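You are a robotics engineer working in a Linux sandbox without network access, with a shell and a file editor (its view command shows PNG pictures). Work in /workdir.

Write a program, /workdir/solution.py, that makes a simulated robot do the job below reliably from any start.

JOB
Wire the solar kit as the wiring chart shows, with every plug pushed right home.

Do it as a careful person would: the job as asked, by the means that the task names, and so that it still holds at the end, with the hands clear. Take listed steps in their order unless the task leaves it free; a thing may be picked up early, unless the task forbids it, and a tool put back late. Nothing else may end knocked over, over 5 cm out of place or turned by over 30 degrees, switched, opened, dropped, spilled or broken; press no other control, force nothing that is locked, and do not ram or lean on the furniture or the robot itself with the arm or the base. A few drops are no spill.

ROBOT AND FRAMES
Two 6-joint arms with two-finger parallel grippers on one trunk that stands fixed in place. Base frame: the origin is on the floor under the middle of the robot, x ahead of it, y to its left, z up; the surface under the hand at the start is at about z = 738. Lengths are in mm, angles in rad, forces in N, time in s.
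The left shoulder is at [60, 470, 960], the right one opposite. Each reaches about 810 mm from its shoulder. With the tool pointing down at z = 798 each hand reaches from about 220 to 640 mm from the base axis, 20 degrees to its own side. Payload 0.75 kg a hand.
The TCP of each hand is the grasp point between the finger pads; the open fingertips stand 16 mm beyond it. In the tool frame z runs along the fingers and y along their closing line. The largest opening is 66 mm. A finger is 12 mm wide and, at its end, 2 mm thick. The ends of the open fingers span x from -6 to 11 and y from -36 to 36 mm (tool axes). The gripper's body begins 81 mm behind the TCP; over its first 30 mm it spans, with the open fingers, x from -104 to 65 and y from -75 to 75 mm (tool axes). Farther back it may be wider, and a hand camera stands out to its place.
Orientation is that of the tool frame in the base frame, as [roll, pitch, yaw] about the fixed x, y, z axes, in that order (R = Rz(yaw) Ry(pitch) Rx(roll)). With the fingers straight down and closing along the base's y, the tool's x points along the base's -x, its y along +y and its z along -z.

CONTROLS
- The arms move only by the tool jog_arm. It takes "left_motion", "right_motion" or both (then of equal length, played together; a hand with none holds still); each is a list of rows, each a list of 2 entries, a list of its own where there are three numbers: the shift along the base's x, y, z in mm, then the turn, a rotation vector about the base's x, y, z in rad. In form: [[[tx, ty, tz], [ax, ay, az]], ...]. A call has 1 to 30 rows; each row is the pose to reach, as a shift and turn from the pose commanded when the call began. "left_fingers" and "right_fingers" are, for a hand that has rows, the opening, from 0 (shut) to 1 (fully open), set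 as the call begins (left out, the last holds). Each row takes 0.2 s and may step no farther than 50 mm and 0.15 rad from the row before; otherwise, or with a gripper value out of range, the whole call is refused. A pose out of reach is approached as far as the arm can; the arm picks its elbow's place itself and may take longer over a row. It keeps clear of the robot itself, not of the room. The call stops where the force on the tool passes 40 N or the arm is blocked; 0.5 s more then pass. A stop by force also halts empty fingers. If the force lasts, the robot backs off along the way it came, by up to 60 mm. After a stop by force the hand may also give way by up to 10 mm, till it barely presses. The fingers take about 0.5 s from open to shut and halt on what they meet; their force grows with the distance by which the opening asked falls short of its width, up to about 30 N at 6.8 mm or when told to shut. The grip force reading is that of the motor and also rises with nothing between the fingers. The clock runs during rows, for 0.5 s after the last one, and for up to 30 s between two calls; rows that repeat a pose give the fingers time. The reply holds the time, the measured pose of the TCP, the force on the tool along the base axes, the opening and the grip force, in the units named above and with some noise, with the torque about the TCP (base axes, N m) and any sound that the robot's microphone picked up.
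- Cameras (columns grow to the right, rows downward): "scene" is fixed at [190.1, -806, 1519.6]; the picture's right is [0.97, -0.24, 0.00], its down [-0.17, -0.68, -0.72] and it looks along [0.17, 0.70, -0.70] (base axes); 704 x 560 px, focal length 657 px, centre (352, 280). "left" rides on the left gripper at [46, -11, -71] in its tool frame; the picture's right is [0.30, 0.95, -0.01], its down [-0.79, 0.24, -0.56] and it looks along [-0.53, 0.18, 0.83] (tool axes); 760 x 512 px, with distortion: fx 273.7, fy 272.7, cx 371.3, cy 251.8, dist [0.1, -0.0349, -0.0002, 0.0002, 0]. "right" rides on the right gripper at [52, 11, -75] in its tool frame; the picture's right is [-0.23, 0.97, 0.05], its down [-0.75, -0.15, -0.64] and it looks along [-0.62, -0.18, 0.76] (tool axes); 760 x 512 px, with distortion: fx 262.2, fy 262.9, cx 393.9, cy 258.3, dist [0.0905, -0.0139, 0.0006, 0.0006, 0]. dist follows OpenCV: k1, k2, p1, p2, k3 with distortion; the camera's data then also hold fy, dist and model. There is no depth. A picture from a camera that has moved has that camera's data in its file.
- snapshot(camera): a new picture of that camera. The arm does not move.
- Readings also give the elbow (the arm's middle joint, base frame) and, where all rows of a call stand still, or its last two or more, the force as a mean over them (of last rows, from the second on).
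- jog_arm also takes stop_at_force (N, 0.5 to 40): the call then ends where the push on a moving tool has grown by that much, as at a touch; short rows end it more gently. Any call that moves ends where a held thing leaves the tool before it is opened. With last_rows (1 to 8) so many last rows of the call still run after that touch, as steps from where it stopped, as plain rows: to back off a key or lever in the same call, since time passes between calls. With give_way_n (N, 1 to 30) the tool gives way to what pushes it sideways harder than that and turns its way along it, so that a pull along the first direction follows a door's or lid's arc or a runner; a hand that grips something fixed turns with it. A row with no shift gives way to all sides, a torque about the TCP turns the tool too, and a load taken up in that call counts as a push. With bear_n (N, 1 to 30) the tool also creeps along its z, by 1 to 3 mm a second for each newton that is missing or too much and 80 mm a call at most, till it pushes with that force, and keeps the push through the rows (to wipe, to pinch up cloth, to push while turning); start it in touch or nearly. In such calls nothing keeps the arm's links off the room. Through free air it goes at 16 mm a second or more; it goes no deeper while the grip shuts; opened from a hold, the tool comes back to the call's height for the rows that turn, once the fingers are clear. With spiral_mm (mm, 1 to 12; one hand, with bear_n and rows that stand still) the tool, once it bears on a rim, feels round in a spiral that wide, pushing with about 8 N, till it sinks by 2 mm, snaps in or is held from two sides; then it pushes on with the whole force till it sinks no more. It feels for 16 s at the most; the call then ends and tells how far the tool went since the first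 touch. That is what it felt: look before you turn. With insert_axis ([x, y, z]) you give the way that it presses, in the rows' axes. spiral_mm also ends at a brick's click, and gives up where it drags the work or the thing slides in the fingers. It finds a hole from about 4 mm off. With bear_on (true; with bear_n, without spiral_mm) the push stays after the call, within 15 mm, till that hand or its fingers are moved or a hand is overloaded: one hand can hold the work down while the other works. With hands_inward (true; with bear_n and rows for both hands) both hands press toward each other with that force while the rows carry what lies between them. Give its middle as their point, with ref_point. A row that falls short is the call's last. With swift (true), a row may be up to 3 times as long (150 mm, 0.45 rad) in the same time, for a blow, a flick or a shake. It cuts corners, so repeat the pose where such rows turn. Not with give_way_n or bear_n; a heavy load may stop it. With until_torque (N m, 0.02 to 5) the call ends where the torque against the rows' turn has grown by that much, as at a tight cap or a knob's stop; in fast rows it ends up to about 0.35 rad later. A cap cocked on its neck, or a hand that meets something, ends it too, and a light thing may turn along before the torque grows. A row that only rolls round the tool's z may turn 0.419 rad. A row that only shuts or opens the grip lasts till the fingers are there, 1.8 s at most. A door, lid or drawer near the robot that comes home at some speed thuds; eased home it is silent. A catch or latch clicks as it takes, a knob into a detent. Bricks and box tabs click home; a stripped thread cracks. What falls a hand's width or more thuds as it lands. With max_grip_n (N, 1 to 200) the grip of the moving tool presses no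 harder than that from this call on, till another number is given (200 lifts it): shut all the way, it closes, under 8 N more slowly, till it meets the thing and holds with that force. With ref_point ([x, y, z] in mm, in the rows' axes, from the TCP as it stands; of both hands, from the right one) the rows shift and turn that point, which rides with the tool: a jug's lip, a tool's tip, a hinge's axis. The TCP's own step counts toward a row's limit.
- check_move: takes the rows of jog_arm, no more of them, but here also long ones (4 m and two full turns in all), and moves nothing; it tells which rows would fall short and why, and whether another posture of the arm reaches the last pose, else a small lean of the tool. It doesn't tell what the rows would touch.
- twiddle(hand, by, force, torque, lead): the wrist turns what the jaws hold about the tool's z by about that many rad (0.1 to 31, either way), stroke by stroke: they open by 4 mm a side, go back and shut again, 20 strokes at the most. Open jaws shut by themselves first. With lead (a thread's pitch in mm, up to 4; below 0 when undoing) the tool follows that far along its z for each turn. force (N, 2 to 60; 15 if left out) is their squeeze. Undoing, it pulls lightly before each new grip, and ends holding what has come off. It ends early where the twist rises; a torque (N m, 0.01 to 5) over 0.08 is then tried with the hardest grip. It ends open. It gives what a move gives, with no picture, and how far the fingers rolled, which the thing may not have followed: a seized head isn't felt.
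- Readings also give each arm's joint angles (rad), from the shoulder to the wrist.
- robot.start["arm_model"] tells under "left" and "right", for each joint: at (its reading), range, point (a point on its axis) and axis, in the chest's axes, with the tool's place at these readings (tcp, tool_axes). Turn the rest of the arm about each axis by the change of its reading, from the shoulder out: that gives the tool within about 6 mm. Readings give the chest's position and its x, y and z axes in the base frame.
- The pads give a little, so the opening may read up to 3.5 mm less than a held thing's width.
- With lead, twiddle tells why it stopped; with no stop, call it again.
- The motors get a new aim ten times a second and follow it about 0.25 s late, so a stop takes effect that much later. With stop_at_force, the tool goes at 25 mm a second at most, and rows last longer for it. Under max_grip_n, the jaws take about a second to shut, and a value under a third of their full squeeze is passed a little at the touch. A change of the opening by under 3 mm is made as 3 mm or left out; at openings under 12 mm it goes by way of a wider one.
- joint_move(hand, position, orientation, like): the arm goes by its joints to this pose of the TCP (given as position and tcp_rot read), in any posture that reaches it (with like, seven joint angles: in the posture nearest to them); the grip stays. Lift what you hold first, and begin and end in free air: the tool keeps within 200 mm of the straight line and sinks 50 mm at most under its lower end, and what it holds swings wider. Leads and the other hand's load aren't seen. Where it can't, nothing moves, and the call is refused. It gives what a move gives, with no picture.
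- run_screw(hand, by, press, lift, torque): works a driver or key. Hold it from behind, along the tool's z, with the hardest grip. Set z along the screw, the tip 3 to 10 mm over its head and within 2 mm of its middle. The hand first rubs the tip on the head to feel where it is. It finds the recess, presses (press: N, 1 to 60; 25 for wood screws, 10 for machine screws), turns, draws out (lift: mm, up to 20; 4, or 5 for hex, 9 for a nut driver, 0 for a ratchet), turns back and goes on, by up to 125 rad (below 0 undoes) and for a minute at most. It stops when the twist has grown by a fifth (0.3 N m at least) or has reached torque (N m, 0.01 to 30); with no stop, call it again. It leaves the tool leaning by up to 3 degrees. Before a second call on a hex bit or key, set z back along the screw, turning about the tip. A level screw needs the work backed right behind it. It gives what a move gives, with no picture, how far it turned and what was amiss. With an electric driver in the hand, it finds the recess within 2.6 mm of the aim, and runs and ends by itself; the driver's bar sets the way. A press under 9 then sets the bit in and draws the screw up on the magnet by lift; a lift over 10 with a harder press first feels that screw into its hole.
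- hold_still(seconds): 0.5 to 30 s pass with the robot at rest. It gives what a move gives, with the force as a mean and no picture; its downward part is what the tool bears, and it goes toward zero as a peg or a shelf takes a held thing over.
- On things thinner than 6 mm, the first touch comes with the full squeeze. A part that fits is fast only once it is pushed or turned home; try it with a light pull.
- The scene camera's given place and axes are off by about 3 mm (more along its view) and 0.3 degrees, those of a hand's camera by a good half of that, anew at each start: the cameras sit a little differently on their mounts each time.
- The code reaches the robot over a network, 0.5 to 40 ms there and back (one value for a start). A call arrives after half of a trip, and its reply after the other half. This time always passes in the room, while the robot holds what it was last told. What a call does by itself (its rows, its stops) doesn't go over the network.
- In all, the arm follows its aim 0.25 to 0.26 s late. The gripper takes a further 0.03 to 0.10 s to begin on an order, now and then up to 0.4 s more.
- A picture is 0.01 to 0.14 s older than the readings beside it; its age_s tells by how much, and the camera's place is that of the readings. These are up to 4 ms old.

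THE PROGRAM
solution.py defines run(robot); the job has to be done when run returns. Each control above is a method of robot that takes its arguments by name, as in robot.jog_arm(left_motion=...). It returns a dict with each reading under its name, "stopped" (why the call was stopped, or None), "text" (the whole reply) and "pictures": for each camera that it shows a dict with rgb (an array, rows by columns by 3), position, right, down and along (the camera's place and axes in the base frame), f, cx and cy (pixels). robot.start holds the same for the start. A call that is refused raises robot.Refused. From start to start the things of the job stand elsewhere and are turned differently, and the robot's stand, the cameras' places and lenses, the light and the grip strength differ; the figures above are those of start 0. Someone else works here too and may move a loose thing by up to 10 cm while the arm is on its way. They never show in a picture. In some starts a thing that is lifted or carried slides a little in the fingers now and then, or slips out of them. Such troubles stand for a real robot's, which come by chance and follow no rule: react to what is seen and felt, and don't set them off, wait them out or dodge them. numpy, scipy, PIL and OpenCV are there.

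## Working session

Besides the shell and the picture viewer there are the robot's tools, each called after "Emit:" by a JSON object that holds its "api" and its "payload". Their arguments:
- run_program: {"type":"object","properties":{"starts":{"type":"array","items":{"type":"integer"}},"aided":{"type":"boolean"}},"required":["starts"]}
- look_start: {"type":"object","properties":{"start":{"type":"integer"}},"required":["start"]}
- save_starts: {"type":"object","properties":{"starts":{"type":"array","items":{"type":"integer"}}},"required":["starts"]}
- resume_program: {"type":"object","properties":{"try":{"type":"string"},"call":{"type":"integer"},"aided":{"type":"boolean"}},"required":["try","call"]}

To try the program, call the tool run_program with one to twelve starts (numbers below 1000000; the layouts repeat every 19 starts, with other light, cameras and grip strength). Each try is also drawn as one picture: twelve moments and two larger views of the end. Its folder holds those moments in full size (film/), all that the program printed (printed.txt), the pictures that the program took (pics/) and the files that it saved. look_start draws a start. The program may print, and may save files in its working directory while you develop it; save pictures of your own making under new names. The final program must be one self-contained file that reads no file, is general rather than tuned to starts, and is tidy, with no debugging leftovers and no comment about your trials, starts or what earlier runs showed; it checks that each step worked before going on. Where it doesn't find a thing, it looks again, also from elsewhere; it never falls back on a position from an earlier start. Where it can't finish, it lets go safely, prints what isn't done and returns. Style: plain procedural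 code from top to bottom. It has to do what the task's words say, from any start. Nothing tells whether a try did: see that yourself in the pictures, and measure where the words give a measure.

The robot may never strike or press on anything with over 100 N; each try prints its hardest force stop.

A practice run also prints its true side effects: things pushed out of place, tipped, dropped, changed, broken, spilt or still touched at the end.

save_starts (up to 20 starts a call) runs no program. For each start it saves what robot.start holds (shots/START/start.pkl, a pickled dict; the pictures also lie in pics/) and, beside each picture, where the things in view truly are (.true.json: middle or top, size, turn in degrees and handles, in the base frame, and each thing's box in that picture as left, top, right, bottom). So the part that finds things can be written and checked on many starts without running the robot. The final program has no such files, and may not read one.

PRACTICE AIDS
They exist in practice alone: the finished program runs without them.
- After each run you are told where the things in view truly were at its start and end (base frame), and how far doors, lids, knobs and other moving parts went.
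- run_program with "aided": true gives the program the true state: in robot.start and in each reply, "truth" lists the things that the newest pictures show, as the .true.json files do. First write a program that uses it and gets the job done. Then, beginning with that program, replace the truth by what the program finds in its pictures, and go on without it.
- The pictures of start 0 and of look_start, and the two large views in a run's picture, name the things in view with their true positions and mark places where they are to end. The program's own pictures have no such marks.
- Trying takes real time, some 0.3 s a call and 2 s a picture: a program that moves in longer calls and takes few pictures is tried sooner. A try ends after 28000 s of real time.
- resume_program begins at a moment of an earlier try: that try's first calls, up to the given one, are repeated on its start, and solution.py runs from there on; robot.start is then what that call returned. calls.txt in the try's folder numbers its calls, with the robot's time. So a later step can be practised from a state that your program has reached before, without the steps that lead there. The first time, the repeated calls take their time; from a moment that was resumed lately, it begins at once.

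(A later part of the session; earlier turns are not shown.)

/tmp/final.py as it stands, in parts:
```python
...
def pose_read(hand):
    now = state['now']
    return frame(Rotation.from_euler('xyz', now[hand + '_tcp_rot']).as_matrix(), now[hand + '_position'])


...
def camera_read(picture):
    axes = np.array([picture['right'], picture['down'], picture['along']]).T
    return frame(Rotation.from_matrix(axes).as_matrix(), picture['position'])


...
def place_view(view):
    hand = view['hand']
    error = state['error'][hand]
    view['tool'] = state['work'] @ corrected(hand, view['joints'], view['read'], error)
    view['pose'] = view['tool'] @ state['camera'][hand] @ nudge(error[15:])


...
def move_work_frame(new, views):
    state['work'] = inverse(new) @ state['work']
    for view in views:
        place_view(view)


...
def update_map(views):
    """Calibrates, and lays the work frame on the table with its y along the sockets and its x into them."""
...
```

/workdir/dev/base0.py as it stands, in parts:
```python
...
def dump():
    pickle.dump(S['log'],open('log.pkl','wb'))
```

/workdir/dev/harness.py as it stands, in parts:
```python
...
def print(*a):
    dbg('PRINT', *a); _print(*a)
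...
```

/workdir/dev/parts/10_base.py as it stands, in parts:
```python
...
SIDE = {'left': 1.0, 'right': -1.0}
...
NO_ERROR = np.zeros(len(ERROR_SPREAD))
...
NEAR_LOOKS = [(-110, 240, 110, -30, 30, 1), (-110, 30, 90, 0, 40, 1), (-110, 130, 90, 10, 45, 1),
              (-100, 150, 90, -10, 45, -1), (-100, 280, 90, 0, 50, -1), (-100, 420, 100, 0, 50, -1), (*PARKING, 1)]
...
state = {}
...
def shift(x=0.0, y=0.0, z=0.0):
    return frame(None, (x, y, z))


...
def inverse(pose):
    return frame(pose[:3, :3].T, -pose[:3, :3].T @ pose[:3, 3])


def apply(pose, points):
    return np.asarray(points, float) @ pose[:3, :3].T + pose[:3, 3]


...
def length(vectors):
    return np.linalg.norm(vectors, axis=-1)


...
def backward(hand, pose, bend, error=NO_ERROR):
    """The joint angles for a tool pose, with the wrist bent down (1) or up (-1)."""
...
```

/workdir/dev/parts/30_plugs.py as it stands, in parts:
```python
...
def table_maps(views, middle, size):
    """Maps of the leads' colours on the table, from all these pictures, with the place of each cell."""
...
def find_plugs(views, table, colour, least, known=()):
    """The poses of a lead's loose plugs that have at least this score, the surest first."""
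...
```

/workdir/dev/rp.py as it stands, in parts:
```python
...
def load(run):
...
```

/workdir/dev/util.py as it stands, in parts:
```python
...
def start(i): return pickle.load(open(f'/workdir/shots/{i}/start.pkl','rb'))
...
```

View /workdir/v/a.jpg

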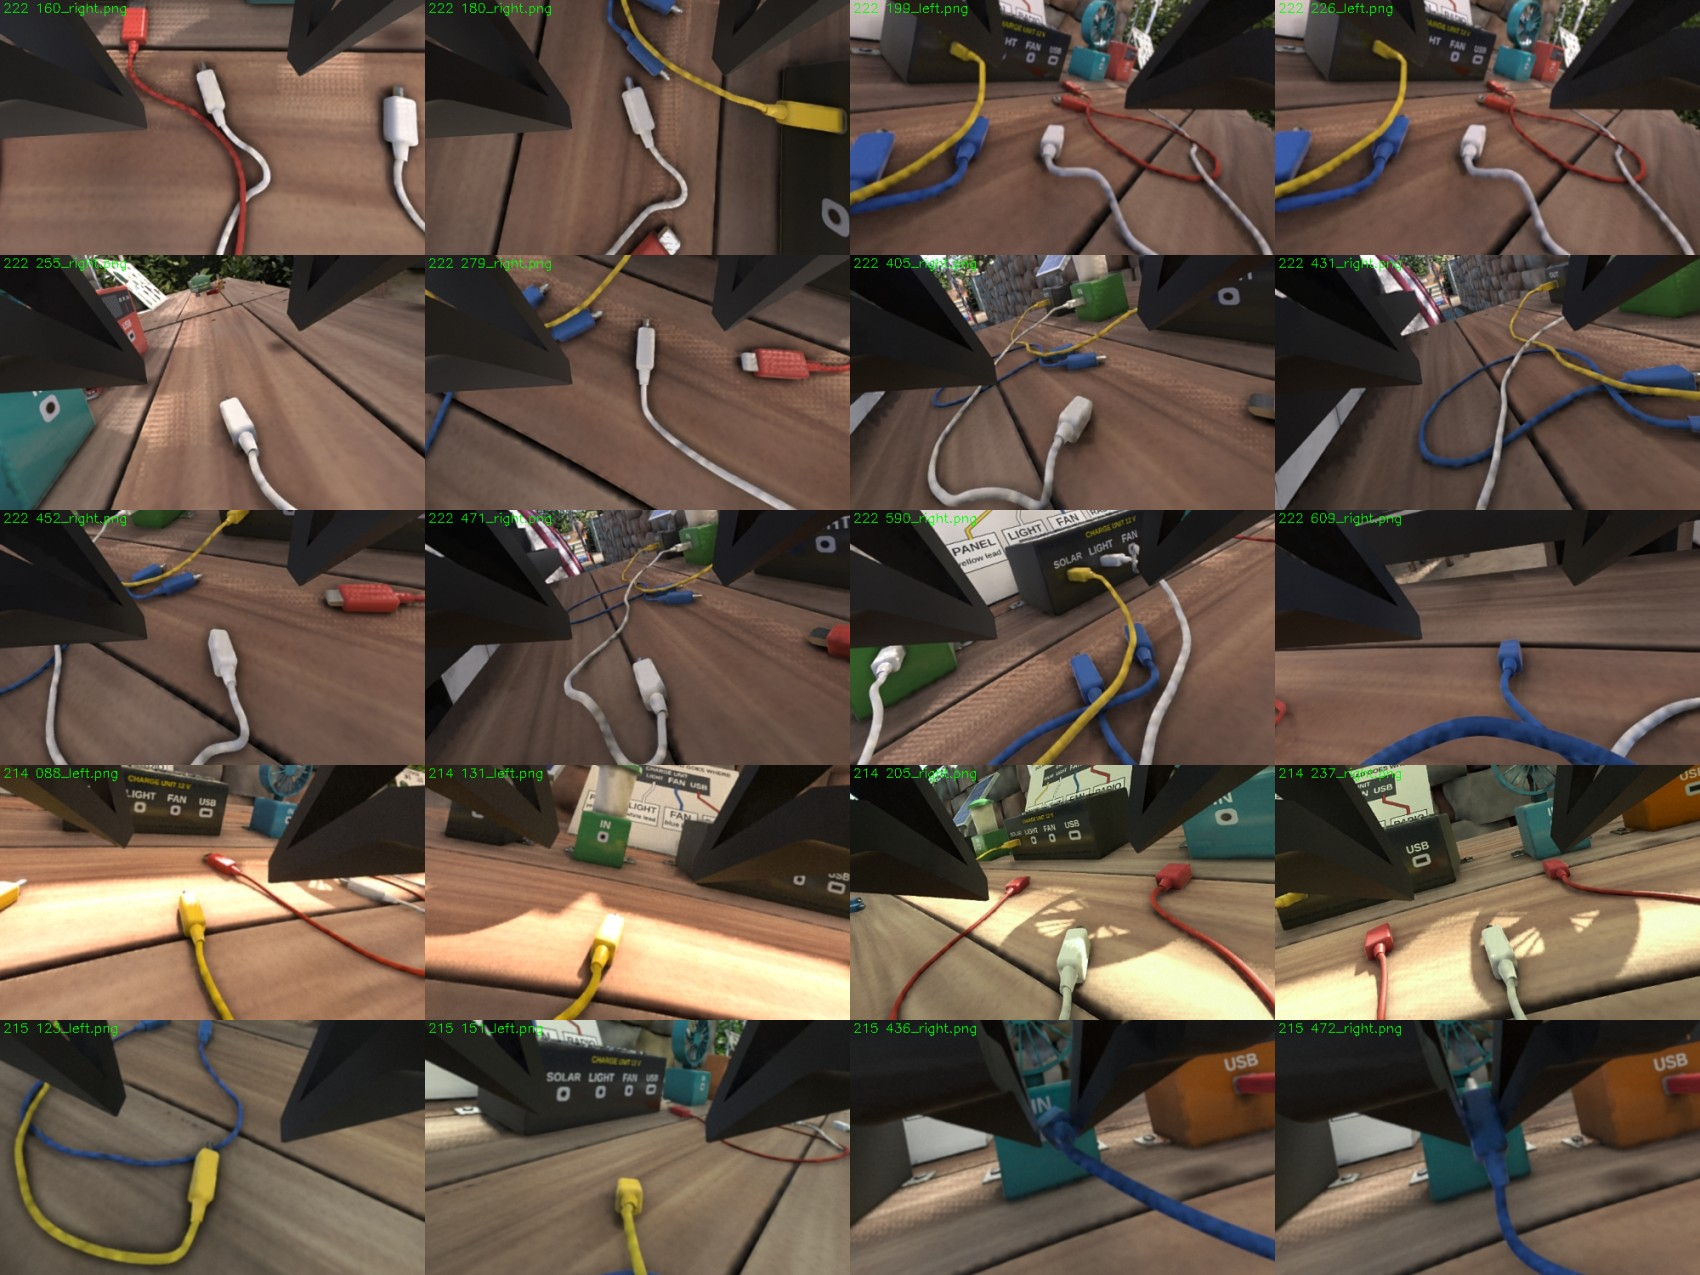

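Emit:
{"api": "save_starts", "payload": {"starts": [222]}}

```text
shots/222: start.pkl, pics/000_scene.true.json, pics/000_right.true.json, pics/000_left.true.json
```

```bash
cd /workdir && cat runs/036_start222/pics/199_left.json | tr -d ' \n' | cut -c1-600; ls runs/036_start222/pics | grep png | head -40 | tr '\n' ' '
```

```text
{"position":[255.8,37.9,807.5],"right":[0.7782,0.5914,-0.2111],"down":[0.2588,0.0042,0.9659],"along":[0.5722,-0.8063,-0.1498],"f":225.7,"cx":377.8,"cy":255.2,"fy":225.9,"dist":[0.1,-0.0216,-0.0011,0.0007,0],"model":"radial","age_s":0.033}
000_left.png 000_right.png 000_scene.png 002_left.png 004_right.png 007_left.png 009_left.png 011_left.png 014_left.png 016_left.png 018_left.png 021_left.png 023_right.png 025_right.png 027_right.png 030_right.png 032_right.png 035_right.png 037_right.png 040_left.png 042_left.png 044_left.png 047_left.png 049_left.png 051_left.png 054_left.png 056_right.png 058_right.png 061_right.png 064_right.png 066_right.png 068_right.png 071_right.png 074_right.png 076_right.png 077_left.png 080_left.png 095_left.png 097_left.png 118_left.png 
```

```bash
cd /workdir && cat > dev/t44.py <<'E'
exec(open('/workdir/dev/rp.py').read())
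def dbg(*a): pass
S=pickle.load(open('/workdir/shots/222/start.pkl','rb'))
state.update(now=S,work=shift(z=-738),error=dict.fromkeys(SIDE,NO_ERROR),plugged=set(),tried=[],chance=np.random.default_rng(0),holding=False,doubt=0)
state['camera']={h:inverse(pose_read(h))@camera_read(S['pictures'][h]) for h in SIDE}
P=[p for p in sorted(glob.glob('/workdir/runs/036_start222/pics/*.png')) if '/000' not in p]
def view(p,bend=1):
    pic=json.load(open(p[:-3]+'json')); h=p.split('_')[-1][:-4]; read=camera_read(pic)@inverse(state['camera'][h])
    v={'hand':h,'rgb':np.ascontiguousarray(cv2.imread(p)[...,::-1]),'joints':backward(h,read,bend),'read':read,'width':66,'focal':np.array([pic['f'],pic['fy']]),'centre':np.array([pic['cx'],pic['cy']])-.5,'dist':np.array(pic['dist'],float),'n':int(os.path.basename(p)[:3])}
    place_view(v); return v
bends=[1]*16+[s[5] for s in NEAR_LOOKS]*2
V=[view(p,b) for p,b in zip(P,bends)]
update_map(V[:16]); [place_view(v) for v in V]; row=update_map(V); m=shift(y=row[:,1].mean()); move_work_frame(m,V); state['sockets']=apply(inverse(m),row)
pickle.dump({k:v for k,v in state.items() if k!='now'},open('/workdir/dev/s222.pkl','wb'))
print(len(row))
N={int(os.path.basename(p)[:3]):p for p in P}
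f=lambda v:'(%.0f %.0f %.0f°)'%(v[0,3],v[1,3],np.degrees(np.arctan2(v[1,0],v[0,0])))
for n,plugged in ((199,{0,2}),(226,{0,2}),(405,{0,1,2}),(431,{0,1,2})):
    state['plugged']=plugged
    prev=[k for k in N if k<n][-6:]; far=[view(N[k]) for k in prev]; far=[v for v in far if v['pose'][2,3]>220]
    print('==',n,[v['n'] for v in far])
    def dbg(*a):
        if a[0]=='guess' and a[3]>.45: print('   ',f(a[2]),'%.2f'%a[3],'%.2f'%a[4]['white'],f(a[5]))
    far=far[-3:] if n in (199,405) else far
    t=table_maps(far,(-170,0),(380,1140)); pl=find_plugs(far,t,'white',.62); print(' far',[f(p) for p in pl])
    for b in (1,-1):
        v=view(N[n],b); print(' bend',b,v['joints'])
        before=min(pl,key=lambda p:length(p[:3,3]-v['tool'][:3,3]))
        near=table_maps([v],before[:2,3],(130,130)); print(' near',[f(p) for p in find_plugs([v],near,'white',.6,[before])])
E
python3 dev/t44.py
```

```text
8
== 199 [176, 177, 194, 196, 197]
    (-134 56 -60°) 0.82 1.00 (-135 59 -59°)
    (-108 -252 -84°) 0.88 1.00 (-109 -250 -80°)
    (-147 81 120°) 0.60 1.00 (-140 66 113°)
    (-108 -224 84°) 0.52 1.00 (-109 -234 81°)
    (-122 -230 132°) 0.54 1.00 (-112 -240 -69°)
    (-118 -214 108°) 0.47 1.00 (-120 -213 113°)
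 far ['(-109 -250 -80°)', '(-135 59 -59°)']
 bend 1 [ 1.16  0.64  1.84 -2.62  0.23  2.64]
    (-135 59 -59°) 0.51 1.00 (-141 61 -58°)
    (-137 57 -60°) 0.50 1.00 (-141 61 -59°)
 near []
 bend -1 [ 1.16  0.64  1.84  0.52 -0.23 -0.5 ]
    (-135 59 -59°) 0.57 1.00 (-133 53 -56°)
    (-127 46 -60°) 0.59 1.00 (-133 53 -55°)
 near []
== 226 [212, 214, 216, 219, 221, 223]
    (-134 56 -60°) 0.83 1.00 (-135 59 -59°)
    (-108 -254 -84°) 0.86 1.00 (-109 -250 -81°)
    (-108 -225 84°) 0.58 1.00 (-109 -240 87°)
    (-148 80 120°) 0.58 1.00 (-141 66 132°)
    (-118 -216 108°) 0.46 1.00 (-119 -215 110°)
 far ['(-109 -250 -81°)', '(-135 59 -59°)']
 bend 1 [ 1.16  0.64  1.83 -2.57  0.22  2.6 ]
    (-135 59 -59°) 0.55 1.00 (-142 61 -59°)
    (-139 57 -60°) 0.55 1.00 (-142 61 -59°)
    (-157 79 132°) 0.47 0.98 (-149 71 135°)
 near []
 bend -1 [ 1.16  0.64  1.83  0.58 -0.22 -0.54]
    (-135 59 -59°) 0.60 1.00 (-133 54 -56°)
    (-128 48 -60°) 0.59 1.00 (-133 53 -57°)
    (-146 70 132°) 0.46 0.98 (-142 64 146°)
 near ['(-133 54 -56°)']
== 405 [393, 395, 396, 398, 400, 402]
    (-154 21 -120°) 0.84 1.00 (-155 22 51°)
 far ['(-155 22 51°)']
 bend 1 [ 0.69  0.36  2.32  2.05  0.47 -2.55]
    (-155 22 51°) 0.47 1.00 (-155 17 30°)
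    (-151 23 36°) 0.47 1.00 (-155 17 32°)
 near []
 bend -1 [ 0.69  0.36  2.32 -1.09 -0.47  0.59]
    (-151 39 36°) 0.53 1.00 (-154 34 33°)
 near []
== 431 [419, 421, 422, 424, 426, 428]
    (-154 26 48°) 0.74 0.99 (-155 25 47°)
    (-177 8 -144°) 0.46 1.00 (-181 7 -140°)
    (-171 26 -168°) 0.51 1.00 (-157 27 -149°)
 far ['(-155 25 47°)']
 bend 1 [ 0.97  0.54  1.96  1.69  0.37 -2.12]
 near []
 bend -1 [ 0.97  0.54  1.96 -1.45 -0.37  1.03]
 near []
```

Emit:
{"api": "run_program", "payload": {"starts": [217,218,219,220,223,224,225,41877,90210,318004,600013,734512]}}

```text
start 217: the program ran to its end; ended at 736 s after 394 calls; force stops 0; side effects: none; picture: runs/038_start217/film.png
truly, at the start (base frame, mm): yellow lead middle [257.0, -59.0, 733.0]; yellow plug middle [371.0, 33.0, 738.0], turned -60.0 degrees; yellow plug middle [366.0, -75.0, 738.0], turned -64.0 degrees; white lead middle [335.0, -465.0, 734.0]; white plug middle [409.0, -447.0, 738.0], turned -113.0 degrees; white plug middle [481.0, -526.0, 738.0], turned -103.0 degrees; blue lead middle [260.0, 186.0, 733.0]; blue plug middle [369.0, 190.0, 738.0], turned -106.0 degrees; blue plug middle [361.0, 85.0, 738.0], turned -118.0 degrees; red lead middle [335.0, -207.0, 734.0]; red plug middle [479.0, -232.0, 738.0], turned -141.0 degrees; red plug middle [389.0, -256.0, 738.0], turned -83.0 degrees; wiring chart middle [801.0, -215.0, 875.0], turned -91.0 degrees
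truly, at the end (base frame, mm): yellow lead middle [451.0, 90.0, 746.0]; yellow plug middle [549.0, 253.0, 772.0], turned -92.0 degrees; yellow plug middle [534.0, -81.0, 772.0], turned -93.0 degrees; white lead middle [427.0, -11.0, 747.0]; white plug middle [542.0, 93.0, 772.0], turned -92.0 degrees; white plug middle [531.0, -131.0, 772.0], turned -92.0 degrees; blue lead middle [415.0, -288.0, 746.0]; blue plug middle [529.0, -181.0, 772.0], turned -93.0 degrees; blue plug middle [519.0, -406.0, 772.0], turned -93.0 degrees; red lead middle [432.0, -384.0, 749.0]; red plug middle [511.0, -566.0, 771.0], turned -93.0 degrees; red plug middle [527.0, -231.0, 772.0], turned 88.0 degrees
All eight plugs are home.

start 218: the program ran to its end; ended at 983 s after 504 calls; force stops 0; side effects: none; picture: runs/038_start218/film.png
truly, at the start (base frame, mm): yellow lead middle [295.0, 14.0, 742.0]; yellow plug middle [357.0, 137.0, 745.0], turned -37.0 degrees; yellow plug middle [418.0, 40.0, 745.0], turned -73.0 degrees; white lead middle [411.0, -323.0, 741.0]; white plug middle [502.0, -300.0, 745.0], turned -88.0 degrees; white plug middle [542.0, -366.0, 745.0], turned -100.0 degrees; blue lead middle [298.0, 322.0, 741.0]; blue plug middle [384.0, 388.0, 745.0], turned -105.0 degrees; blue plug middle [399.0, 349.0, 745.0], turned -39.0 degrees; red lead middle [301.0, -29.0, 741.0]; red plug middle [427.0, -37.0, 745.0], turned -116.0 degrees; red plug middle [383.0, -126.0, 745.0], turned -116.0 degrees
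truly, at the end (base frame, mm): yellow lead middle [400.0, 236.0, 769.0]; yellow plug middle [430.0, 424.0, 779.0], turned -80.0 degrees; yellow plug middle [480.0, 93.0, 779.0], turned -82.0 degrees; white lead middle [363.0, 142.0, 753.0]; white plug middle [454.0, 266.0, 779.0], turned -81.0 degrees; white plug middle [488.0, 44.0, 779.0], turned -82.0 degrees; blue lead middle [403.0, -141.0, 754.0]; red lead middle [440.0, -222.0, 757.0]; red plug middle [553.0, -386.0, 779.0], turned -82.0 degrees
Trying again: the plug is not in the fingers
All eight plugs are home.

start 219: the program ran to its end; ended at 760 s after 407 calls; force stops 0; side effects: none; picture: runs/038_start219/film.png
truly, at the start (base frame, mm): yellow lead middle [295.0, 91.0, 736.0]; yellow plug middle [371.0, 142.0, 739.0], turned -106.0 degrees; yellow plug middle [431.0, 87.0, 739.0], turned -64.0 degrees; white lead middle [420.0, -298.0, 737.0]; white plug middle [548.0, -288.0, 739.0], turned -106.0 degrees; white plug middle [516.0, -381.0, 739.0], turned -109.0 degrees; blue lead middle [321.0, 311.0, 736.0]; blue plug middle [402.0, 464.0, 739.0], turned -19.0 degrees; blue plug middle [417.0, 297.0, 739.0], turned -52.0 degrees; red lead middle [398.0, -133.0, 736.0]; red plug middle [525.0, -119.0, 739.0], turned -107.0 degrees; red plug middle [491.0, -208.0, 740.0], turned -95.0 degrees
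truly, at the end (base frame, mm): yellow lead middle [383.0, 261.0, 746.0]; yellow plug middle [436.0, 444.0, 773.0], turned -76.0 degrees; yellow plug middle [509.0, 117.0, 773.0], turned -78.0 degrees; white lead middle [393.0, 148.0, 746.0]; white plug middle [471.0, 288.0, 772.0], turned -77.0 degrees; white plug middle [520.0, 69.0, 774.0], turned -78.0 degrees; blue lead middle [446.0, -108.0, 747.0]; blue plug middle [531.0, 20.0, 774.0], turned -78.0 degrees; blue plug middle [580.0, -200.0, 773.0], turned -77.0 degrees; red lead middle [491.0, -211.0, 748.0]; red plug middle [615.0, -356.0, 773.0], turned 102.0 degrees; red plug middle [542.0, -29.0, 774.0], turned 103.0 degrees
All eight plugs are home.

start 220: the program ran to its end; ended at 763 s after 408 calls; force stops 0; side effects: none; picture: runs/038_start220/film.png
truly, at the start (base frame, mm): yellow lead middle [365.0, 39.0, 735.0]; yellow plug middle [477.0, 120.0, 738.0], turned -53.0 degrees; yellow plug middle [423.0, 62.0, 738.0], turned -3.0 degrees; white lead middle [332.0, -293.0, 735.0]; white plug middle [437.0, -204.0, 738.0], turned -115.0 degrees; white plug middle [452.0, -395.0, 738.0], turned -82.0 degrees; blue lead middle [445.0, 434.0, 735.0]; blue plug middle [533.0, 420.0, 738.0], turned -163.0 degrees; blue plug middle [503.0, 281.0, 738.0], turned -167.0 degrees; red lead middle [287.0, -206.0, 735.0]; red plug middle [419.0, -85.0, 738.0], turned -49.0 degrees; red plug middle [366.0, -253.0, 738.0], turned -69.0 degrees
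truly, at the end (base frame, mm): yellow lead middle [450.0, 211.0, 747.0]; yellow plug middle [548.0, 368.0, 772.0], turned -93.0 degrees; yellow plug middle [530.0, 34.0, 772.0], turned -94.0 degrees; white lead middle [419.0, 100.0, 746.0]; white plug middle [540.0, 209.0, 772.0], turned -93.0 degrees; white plug middle [528.0, -16.0, 773.0], turned -93.0 degrees; blue lead middle [408.0, -182.0, 747.0]; blue plug middle [513.0, -291.0, 772.0], turned -94.0 degrees; red lead middle [425.0, -282.0, 746.0]; red plug middle [505.0, -450.0, 772.0], turned -94.0 degrees
All eight plugs are home.

start 223: the program ran to its end; ended at 770 s after 407 calls; force stops 0; side effects: none; picture: runs/038_start223/film.png
truly, at the start (base frame, mm): yellow lead middle [321.0, 111.0, 734.0]; yellow plug middle [398.0, 131.0, 738.0], turned -140.0 degrees; yellow plug middle [449.0, -2.0, 738.0], turned -131.0 degrees; white lead middle [406.0, -469.0, 734.0]; white plug middle [518.0, -440.0, 738.0], turned -94.0 degrees; white plug middle [509.0, -478.0, 738.0], turned -54.0 degrees; blue lead middle [294.0, 190.0, 735.0]; blue plug middle [348.0, 337.0, 738.0], turned -19.0 degrees; blue plug middle [344.0, 238.0, 738.0], turned -7.0 degrees; red lead middle [257.0, -176.0, 734.0]; red plug middle [337.0, -53.0, 738.0], turned -19.0 degrees; red plug middle [346.0, -164.0, 738.0], turned -38.0 degrees
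truly, at the end (base frame, mm): yellow lead middle [419.0, 172.0, 745.0]; yellow plug middle [504.0, 341.0, 772.0], turned -87.0 degrees; yellow plug middle [514.0, 6.0, 772.0], turned -89.0 degrees; white lead middle [407.0, 41.0, 750.0]; white plug middle [516.0, -44.0, 772.0], turned 31.0 degrees; white plug middle [509.0, 181.0, 772.0], turned -70.0 degrees; blue lead middle [409.0, -215.0, 745.0]; blue plug middle [517.0, -94.0, 772.0], turned -89.0 degrees; blue plug middle [523.0, -318.0, 772.0], turned -89.0 degrees; red lead middle [436.0, -316.0, 745.0]; red plug middle [519.0, -144.0, 772.0], turned -88.0 degrees; red plug middle [529.0, -479.0, 772.0], turned -89.0 degrees
All eight plugs are home.

start 224: the program ran to its end; ended at 784 s after 417 calls; force stops 0; side effects: none; picture: runs/038_start224/film.png
truly, at the start (base frame, mm): yellow lead middle [310.0, -13.0, 743.0]; yellow plug middle [362.0, 99.0, 744.0], turned -36.0 degrees; yellow plug middle [406.0, 10.0, 745.0], turned -57.0 degrees; white lead middle [340.0, -247.0, 742.0]; white plug middle [507.0, -230.0, 744.0], turned -117.0 degrees; white plug middle [376.0, -383.0, 744.0], turned -137.0 degrees; blue lead middle [364.0, 437.0, 741.0]; blue plug middle [495.0, 392.0, 744.0], turned -103.0 degrees; blue plug middle [425.0, 378.0, 744.0], turned -112.0 degrees; red lead middle [343.0, -107.0, 742.0]; red plug middle [434.0, -91.0, 745.0], turned -119.0 degrees; red plug middle [473.0, -140.0, 744.0], turned -95.0 degrees
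truly, at the end (base frame, mm): yellow lead middle [444.0, 244.0, 754.0]; yellow plug middle [518.0, 420.0, 778.0], turned -86.0 degrees; yellow plug middle [534.0, 86.0, 778.0], turned -88.0 degrees; white lead middle [421.0, 130.0, 753.0]; white plug middle [526.0, 260.0, 778.0], turned -87.0 degrees; white plug middle [537.0, 36.0, 778.0], turned -87.0 degrees; blue lead middle [433.0, -129.0, 754.0]; blue plug middle [550.0, -239.0, 778.0], turned 93.0 degrees; blue plug middle [539.0, -14.0, 778.0], turned 93.0 degrees; red lead middle [460.0, -237.0, 751.0]; red plug middle [541.0, -64.0, 778.0], turned -87.0 degrees; red plug middle [557.0, -398.0, 778.0], turned -89.0 degrees
All eight plugs are home.

start 225: the program ran to its end; ended at 751 s after 397 calls; force stops 0; side effects: none; picture: runs/038_start225/film.png
truly, at the start (base frame, mm): yellow lead middle [428.0, 138.0, 734.0]; yellow plug middle [552.0, 217.0, 737.0], turned -85.0 degrees; yellow plug middle [535.0, 74.0, 737.0], turned -58.0 degrees; white lead middle [328.0, -420.0, 737.0]; white plug middle [446.0, -370.0, 738.0], turned -55.0 degrees; white plug middle [388.0, -371.0, 737.0], turned -40.0 degrees; blue lead middle [454.0, 351.0, 734.0]; blue plug middle [572.0, 322.0, 737.0], turned -85.0 degrees; blue plug middle [519.0, 285.0, 737.0], turned -105.0 degrees; red lead middle [338.0, -209.0, 734.0]; red plug middle [481.0, -141.0, 737.0], turned -96.0 degrees; red plug middle [422.0, -268.0, 737.0], turned -77.0 degrees
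truly, at the end (base frame, mm): yellow lead middle [490.0, 209.0, 756.0]; yellow plug middle [605.0, 346.0, 772.0], turned -99.0 degrees; yellow plug middle [548.0, 17.0, 771.0], turned -103.0 degrees; white lead middle [450.0, 97.0, 747.0]; white plug middle [579.0, 188.0, 771.0], turned -99.0 degrees; white plug middle [540.0, -33.0, 771.0], turned -101.0 degrees; blue lead middle [408.0, -163.0, 747.0]; blue plug middle [531.0, -83.0, 772.0], turned -100.0 degrees; blue plug middle [493.0, -304.0, 771.0], turned -100.0 degrees; red lead middle [405.0, -284.0, 745.0]; red plug middle [522.0, -132.0, 772.0], turned -99.0 degrees; red plug middle [465.0, -462.0, 771.0], turned -101.0 degrees
All eight plugs are home.

start 41877: the program ran to its end; ended at 757 s after 391 calls; force stops 0; side effects: none; picture: runs/038_start41877/film.png
truly, at the start (base frame, mm): yellow lead middle [271.0, 100.0, 744.0]; yellow plug middle [392.0, 124.0, 748.0], turned -111.0 degrees; yellow plug middle [370.0, 14.0, 748.0], turned -93.0 degrees; white lead middle [417.0, -269.0, 744.0]; white plug middle [537.0, -279.0, 748.0], turned -118.0 degrees; white plug middle [502.0, -384.0, 748.0], turned -104.0 degrees; blue lead middle [255.0, 414.0, 744.0]; blue plug middle [373.0, 411.0, 748.0], turned -130.0 degrees; blue plug middle [351.0, 331.0, 748.0], turned -119.0 degrees; red lead middle [287.0, -163.0, 744.0]; red plug middle [359.0, -73.0, 748.0], turned -33.0 degrees; red plug middle [405.0, -158.0, 748.0], turned -70.0 degrees
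truly, at the end (base frame, mm): yellow lead middle [435.0, 244.0, 761.0]; yellow plug middle [529.0, 93.0, 782.0], turned 92.0 degrees; yellow plug middle [515.0, 427.0, 782.0], turned -87.0 degrees; white lead middle [413.0, 167.0, 757.0]; white plug middle [521.0, 268.0, 782.0], turned -87.0 degrees; white plug middle [531.0, 43.0, 783.0], turned -88.0 degrees; blue lead middle [427.0, -135.0, 756.0]; blue plug middle [533.0, -7.0, 782.0], turned -87.0 degrees; blue plug middle [543.0, -232.0, 782.0], turned -88.0 degrees; red lead middle [455.0, -227.0, 755.0]; red plug middle [535.0, -57.0, 782.0], turned -87.0 degrees; red plug middle [550.0, -391.0, 782.0], turned -89.0 degrees
All eight plugs are home.

start 90210: the program ran to its end; ended at 812 s after 423 calls; force stops 0; side effects: none; picture: runs/038_start90210/film.png
truly, at the start (base frame, mm): yellow lead middle [381.0, 96.0, 738.0]; yellow plug middle [511.0, 94.0, 742.0], turned -139.0 degrees; yellow plug middle [452.0, 11.0, 742.0], turned -103.0 degrees; white lead middle [296.0, -362.0, 738.0]; white plug middle [400.0, -287.0, 742.0], turned -70.0 degrees; white plug middle [399.0, -338.0, 742.0], turned -31.0 degrees; blue lead middle [234.0, 252.0, 723.0]; blue plug middle [353.0, 287.0, 742.0], turned -98.0 degrees; blue plug middle [340.0, 188.0, 742.0], turned -97.0 degrees; red lead middle [365.0, -144.0, 738.0]; red plug middle [475.0, -155.0, 742.0], turned -113.0 degrees; red plug middle [459.0, -246.0, 742.0], turned -117.0 degrees
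truly, at the end (base frame, mm): yellow lead middle [482.0, 195.0, 749.0]; yellow plug middle [591.0, 349.0, 776.0], turned -97.0 degrees; yellow plug middle [549.0, 17.0, 776.0], turned -98.0 degrees; white lead middle [444.0, 101.0, 750.0]; white plug middle [571.0, 191.0, 776.0], turned -97.0 degrees; white plug middle [542.0, -32.0, 776.0], turned -98.0 degrees; blue lead middle [410.0, -186.0, 752.0]; blue plug middle [507.0, -305.0, 776.0], turned 83.0 degrees; blue plug middle [536.0, -82.0, 776.0], turned 83.0 degrees; red lead middle [419.0, -285.0, 749.0]; red plug middle [529.0, -132.0, 776.0], turned -97.0 degrees; red plug middle [487.0, -463.0, 776.0], turned -99.0 degrees
All eight plugs are home.

start 318004: the program ran to its end; ended at 748 s after 393 calls; force stops 0; side effects: none; picture: runs/038_start318004/film.png
truly, at the start (base frame, mm): yellow lead middle [271.0, 100.0, 744.0]; yellow plug middle [392.0, 124.0, 748.0], turned -111.0 degrees; yellow plug middle [370.0, 14.0, 748.0], turned -93.0 degrees; white lead middle [417.0, -269.0, 744.0]; white plug middle [537.0, -279.0, 748.0], turned -118.0 degrees; white plug middle [502.0, -384.0, 748.0], turned -104.0 degrees; blue lead middle [255.0, 414.0, 744.0]; blue plug middle [373.0, 411.0, 748.0], turned -130.0 degrees; blue plug middle [351.0, 331.0, 748.0], turned -119.0 degrees; red lead middle [287.0, -163.0, 744.0]; red plug middle [359.0, -73.0, 748.0], turned -33.0 degrees; red plug middle [405.0, -158.0, 748.0], turned -70.0 degrees
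truly, at the end (base frame, mm): yellow lead middle [432.0, 258.0, 756.0]; yellow plug middle [515.0, 427.0, 782.0], turned -86.0 degrees; yellow plug middle [529.0, 93.0, 782.0], turned -88.0 degrees; white lead middle [413.0, 166.0, 757.0]; white plug middle [521.0, 268.0, 782.0], turned -87.0 degrees; white plug middle [531.0, 43.0, 783.0], turned -87.0 degrees; blue lead middle [427.0, -134.0, 756.0]; blue plug middle [533.0, -7.0, 782.0], turned -88.0 degrees; blue plug middle [543.0, -232.0, 782.0], turned -88.0 degrees; red lead middle [455.0, -227.0, 755.0]; red plug middle [535.0, -57.0, 782.0], turned -87.0 degrees; red plug middle [550.0, -391.0, 782.0], turned -88.0 degrees
All eight plugs are home.

start 600013: the program ran to its end; ended at 788 s after 439 calls; force stops 0; side effects: none; picture: runs/038_start600013/film.png
truly, at the start (base frame, mm): yellow lead middle [304.0, 116.0, 751.0]; yellow plug middle [375.0, 203.0, 754.0], turned -42.0 degrees; yellow plug middle [449.0, 103.0, 754.0], turned -91.0 degrees; white lead middle [314.0, -311.0, 754.0]; white plug middle [440.0, -266.0, 755.0], turned -97.0 degrees; white plug middle [419.0, -415.0, 754.0], turned -108.0 degrees; blue lead middle [343.0, 318.0, 751.0]; blue plug middle [422.0, 371.0, 754.0], turned -83.0 degrees; blue plug middle [465.0, 350.0, 754.0], turned -63.0 degrees; red lead middle [326.0, -210.0, 753.0]; red plug middle [376.0, -161.0, 754.0], turned -69.0 degrees; red plug middle [480.0, -182.0, 754.0], turned -111.0 degrees
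truly, at the end (base frame, mm): yellow lead middle [375.0, 234.0, 762.0]; yellow plug middle [464.0, 403.0, 788.0], turned -89.0 degrees; yellow plug middle [468.0, 68.0, 789.0], turned -90.0 degrees; white lead middle [355.0, 131.0, 765.0]; white plug middle [466.0, 243.0, 788.0], turned -89.0 degrees; white plug middle [468.0, 18.0, 789.0], turned -90.0 degrees; blue lead middle [359.0, -146.0, 764.0]; blue plug middle [472.0, -257.0, 788.0], turned 90.0 degrees; blue plug middle [469.0, -32.0, 789.0], turned 91.0 degrees; red lead middle [385.0, -237.0, 767.0]; red plug middle [473.0, -416.0, 788.0], turned -90.0 degrees; red plug middle [469.0, -82.0, 789.0], turned 91.0 degrees
All eight plugs are home.

start 734512: the program ran to its end; ended at 905 s after 506 calls; force stops 0; side effects: none; picture: runs/038_start734512/film.png
truly, at the start (base frame, mm): yellow lead middle [295.0, 91.0, 736.0]; yellow plug middle [371.0, 142.0, 739.0], turned -106.0 degrees; yellow plug middle [431.0, 87.0, 739.0], turned -64.0 degrees; white lead middle [420.0, -298.0, 737.0]; white plug middle [548.0, -288.0, 739.0], turned -106.0 degrees; white plug middle [516.0, -381.0, 739.0], turned -109.0 degrees; blue lead middle [321.0, 311.0, 736.0]; blue plug middle [402.0, 464.0, 739.0], turned -19.0 degrees; blue plug middle [417.0, 297.0, 739.0], turned -52.0 degrees; red lead middle [398.0, -133.0, 736.0]; red plug middle [525.0, -119.0, 739.0], turned -107.0 degrees; red plug middle [491.0, -208.0, 740.0], turned -95.0 degrees
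truly, at the end (base frame, mm): yellow lead middle [387.0, 251.0, 754.0]; yellow plug middle [509.0, 118.0, 773.0], turned 102.0 degrees; yellow plug middle [436.0, 444.0, 773.0], turned -77.0 degrees; white lead middle [391.0, 149.0, 747.0]; white plug middle [471.0, 288.0, 773.0], turned -77.0 degrees; white plug middle [520.0, 69.0, 773.0], turned -78.0 degrees; blue lead middle [446.0, -111.0, 747.0]; blue plug middle [531.0, 20.0, 774.0], turned -77.0 degrees; blue plug middle [580.0, -200.0, 774.0], turned -77.0 degrees; red lead middle [491.0, -210.0, 748.0]; red plug middle [615.0, -356.0, 773.0], turned 102.0 degrees; red plug middle [542.0, -29.0, 774.0], turned 103.0 degrees
Trying again: the plug is not in the fingers
All eight plugs are home.
```

```bash
cd /workdir && cat > /tmp/v.py <<'E'
import glob,os,cv2,json,numpy as np
def pics(s): return [p for p in sorted(glob.glob(f'/workdir/runs/038_start{s}/pics/*.png'),key=lambda p:int(os.path.basename(p).split('_')[0])) if '/000' not in p]
def tile(s,q):
    im=np.ascontiguousarray(cv2.imread(q)[::-1,::-1][200:470,130:630]); cv2.putText(im,f'{s} {os.path.basename(q)}',(3,14),0,.5,(0,255,0),1); return im
def last(s):
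    p=pics(s)[-4:]; return np.hstack([tile(s,q) for q in (p[1],p[0],p[2],p[3])])
for n,S in (('a',(218,220,223,734512,217,219)),('b',(224,225,41877,90210,318004,600013))):
    cv2.imwrite(f'/workdir/v/end_{n}.jpg',cv2.resize(np.vstack([last(s) for s in S]),None,fx=.85,fy=.85,interpolation=cv2.INTER_AREA),[1,90])
for s in (218,734512):
    print(s,' '.join(f"{os.path.basename(p)[:5]}:z{z-738:.0f}" for p in pics(s)[30:] for z in [json.load(open(p[:-3]+'json'))['position'][2]] if z<978))
E
python3 /tmp/v.py; cmp solution.py dev/final_1.py && cmp solution.py runs/038_start217/solution.py && echo same
```

```text
218 080_l:z95 095_l:z94 097_l:z75 123_l:z119 143_l:z91 155_l:z184 157_l:z178 160_r:z189 162_r:z181 180_l:z90 200_l:z90 207_l:z97 209_l:z78 234_r:z97 259_l:z92 271_l:z98 273_l:z76 299_l:z119 306_l:z118 308_l:z98 331_r:z90 343_r:z91 346_r:z68 369_r:z93 376_r:z102 378_r:z83 402_l:z146 420_r:z111 432_r:z107 435_r:z90 450_r:z105 462_r:z110 465_r:z90 480_r:z94 492_r:z102 495_r:z80 520_r:z97 526_r:z102 528_r:z80 547_l:z183 550_l:z177 553_r:z189 555_r:z182
734512 080_l:z92 095_l:z96 097_l:z75 124_l:z92 132_l:z96 134_l:z76 160_r:z89 185_l:z94 199_l:z95 201_l:z73 227_l:z134 234_l:z133 236_l:z111 269_r:z76 280_l:z184 283_l:z177 286_r:z177 288_r:z170 304_r:z73 331_r:z73 344_r:z82 347_r:z60 373_r:z88 380_r:z88 382_r:z67 416_l:z147 443_r:z113 461_r:z78 473_r:z79 476_r:z61 521_r:z86 528_r:z89 530_r:z67 548_l:z185 550_l:z178 553_r:z176 555_r:z170
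same
```

View /workdir/v/end_a.jpg

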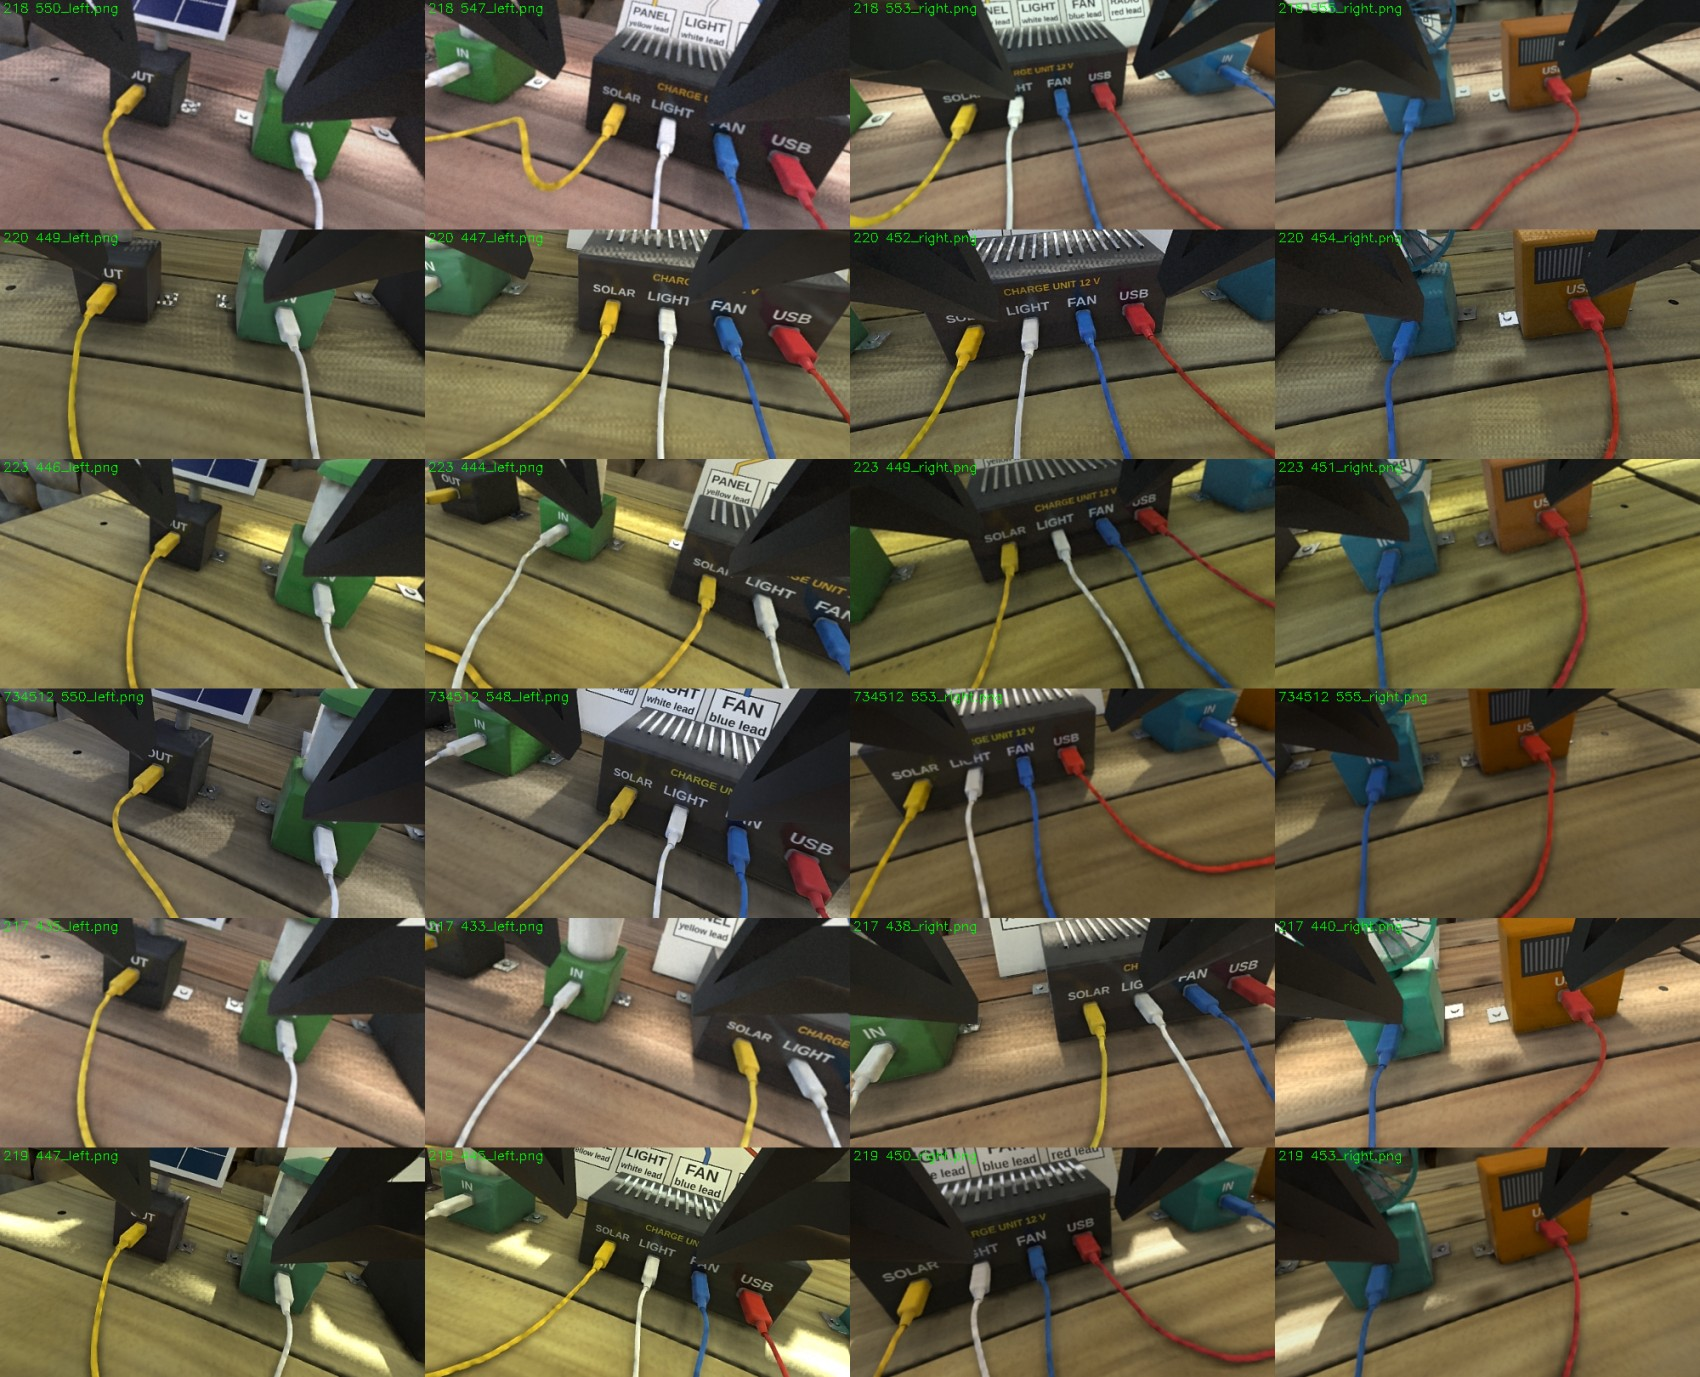

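View /workdir/v/end_b.jpg

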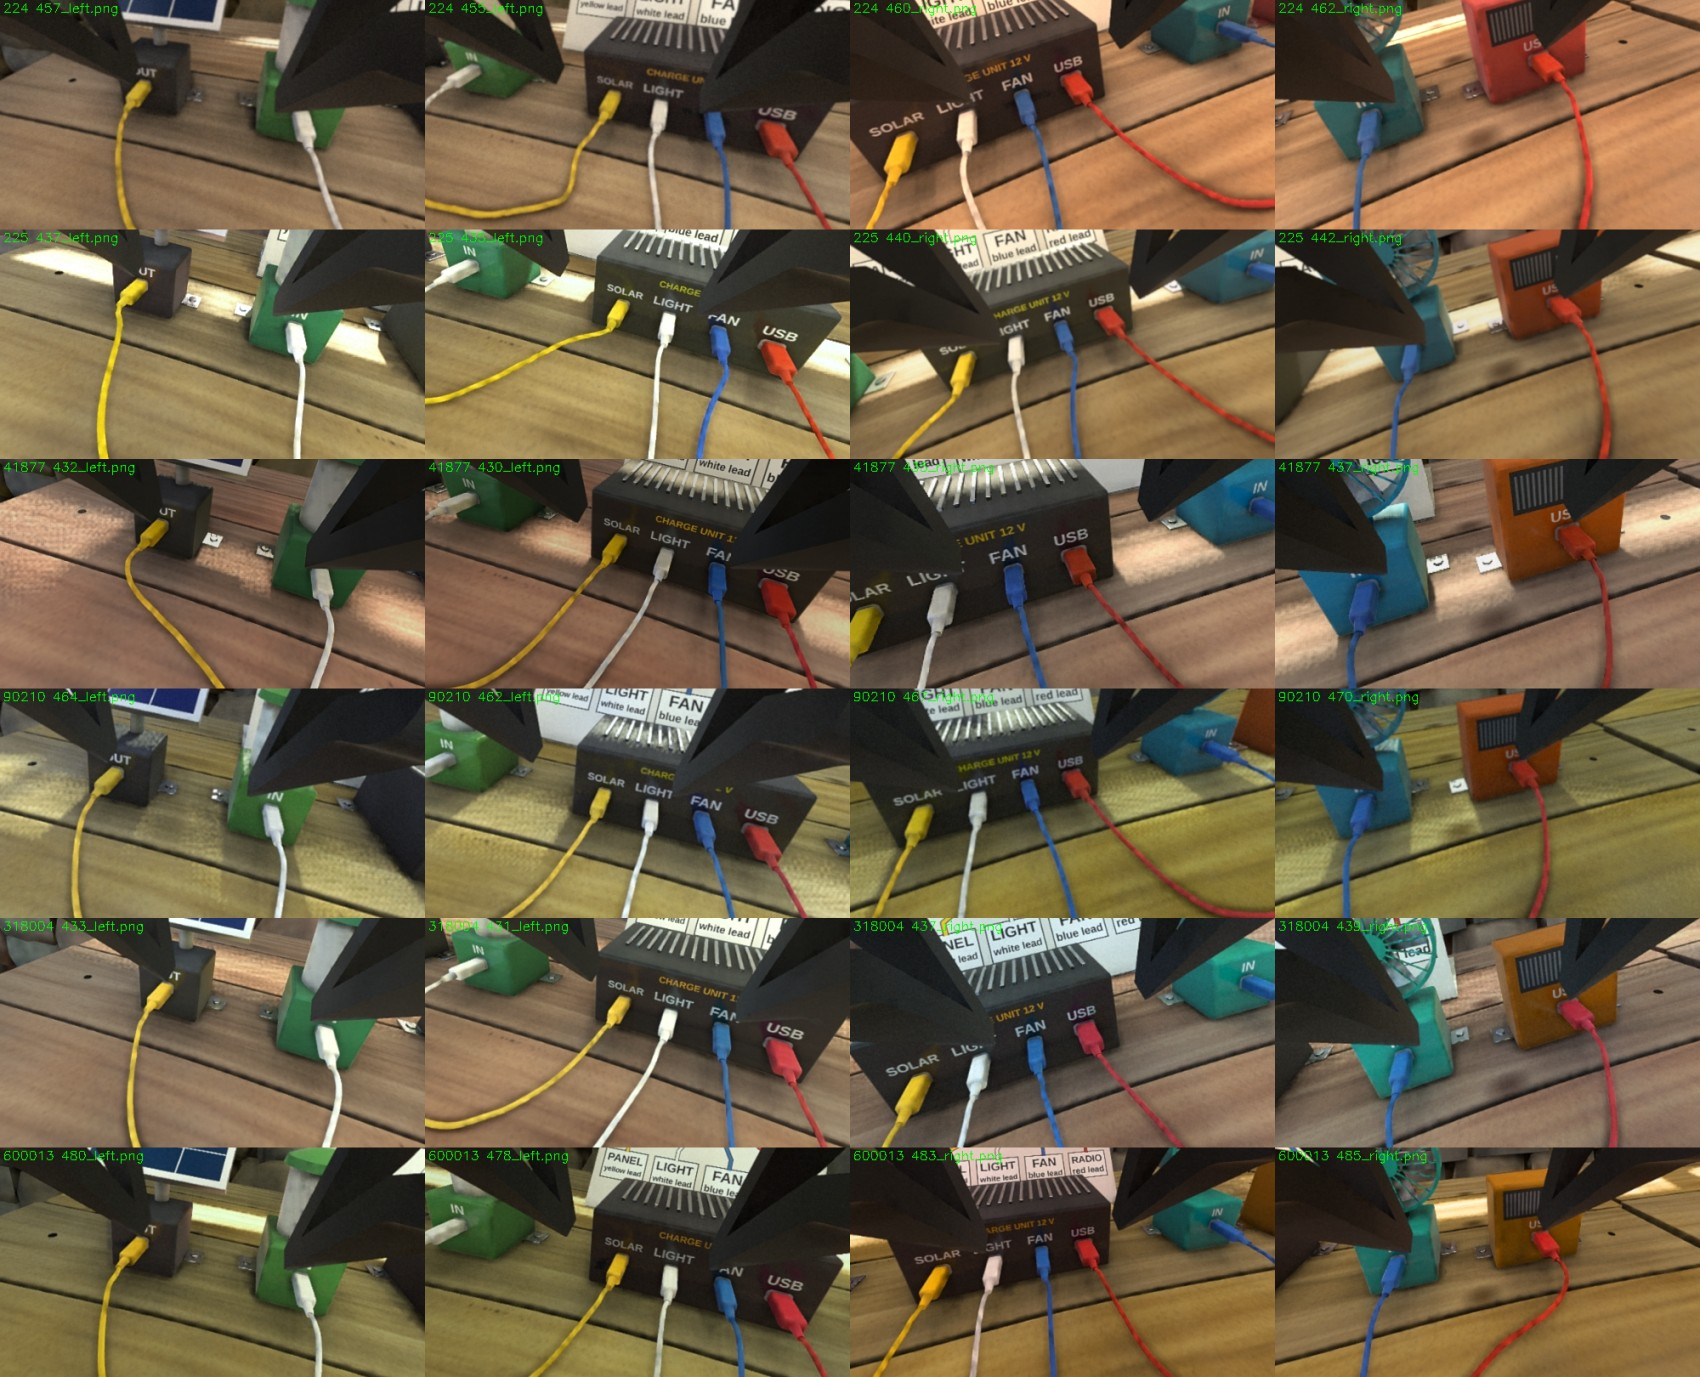

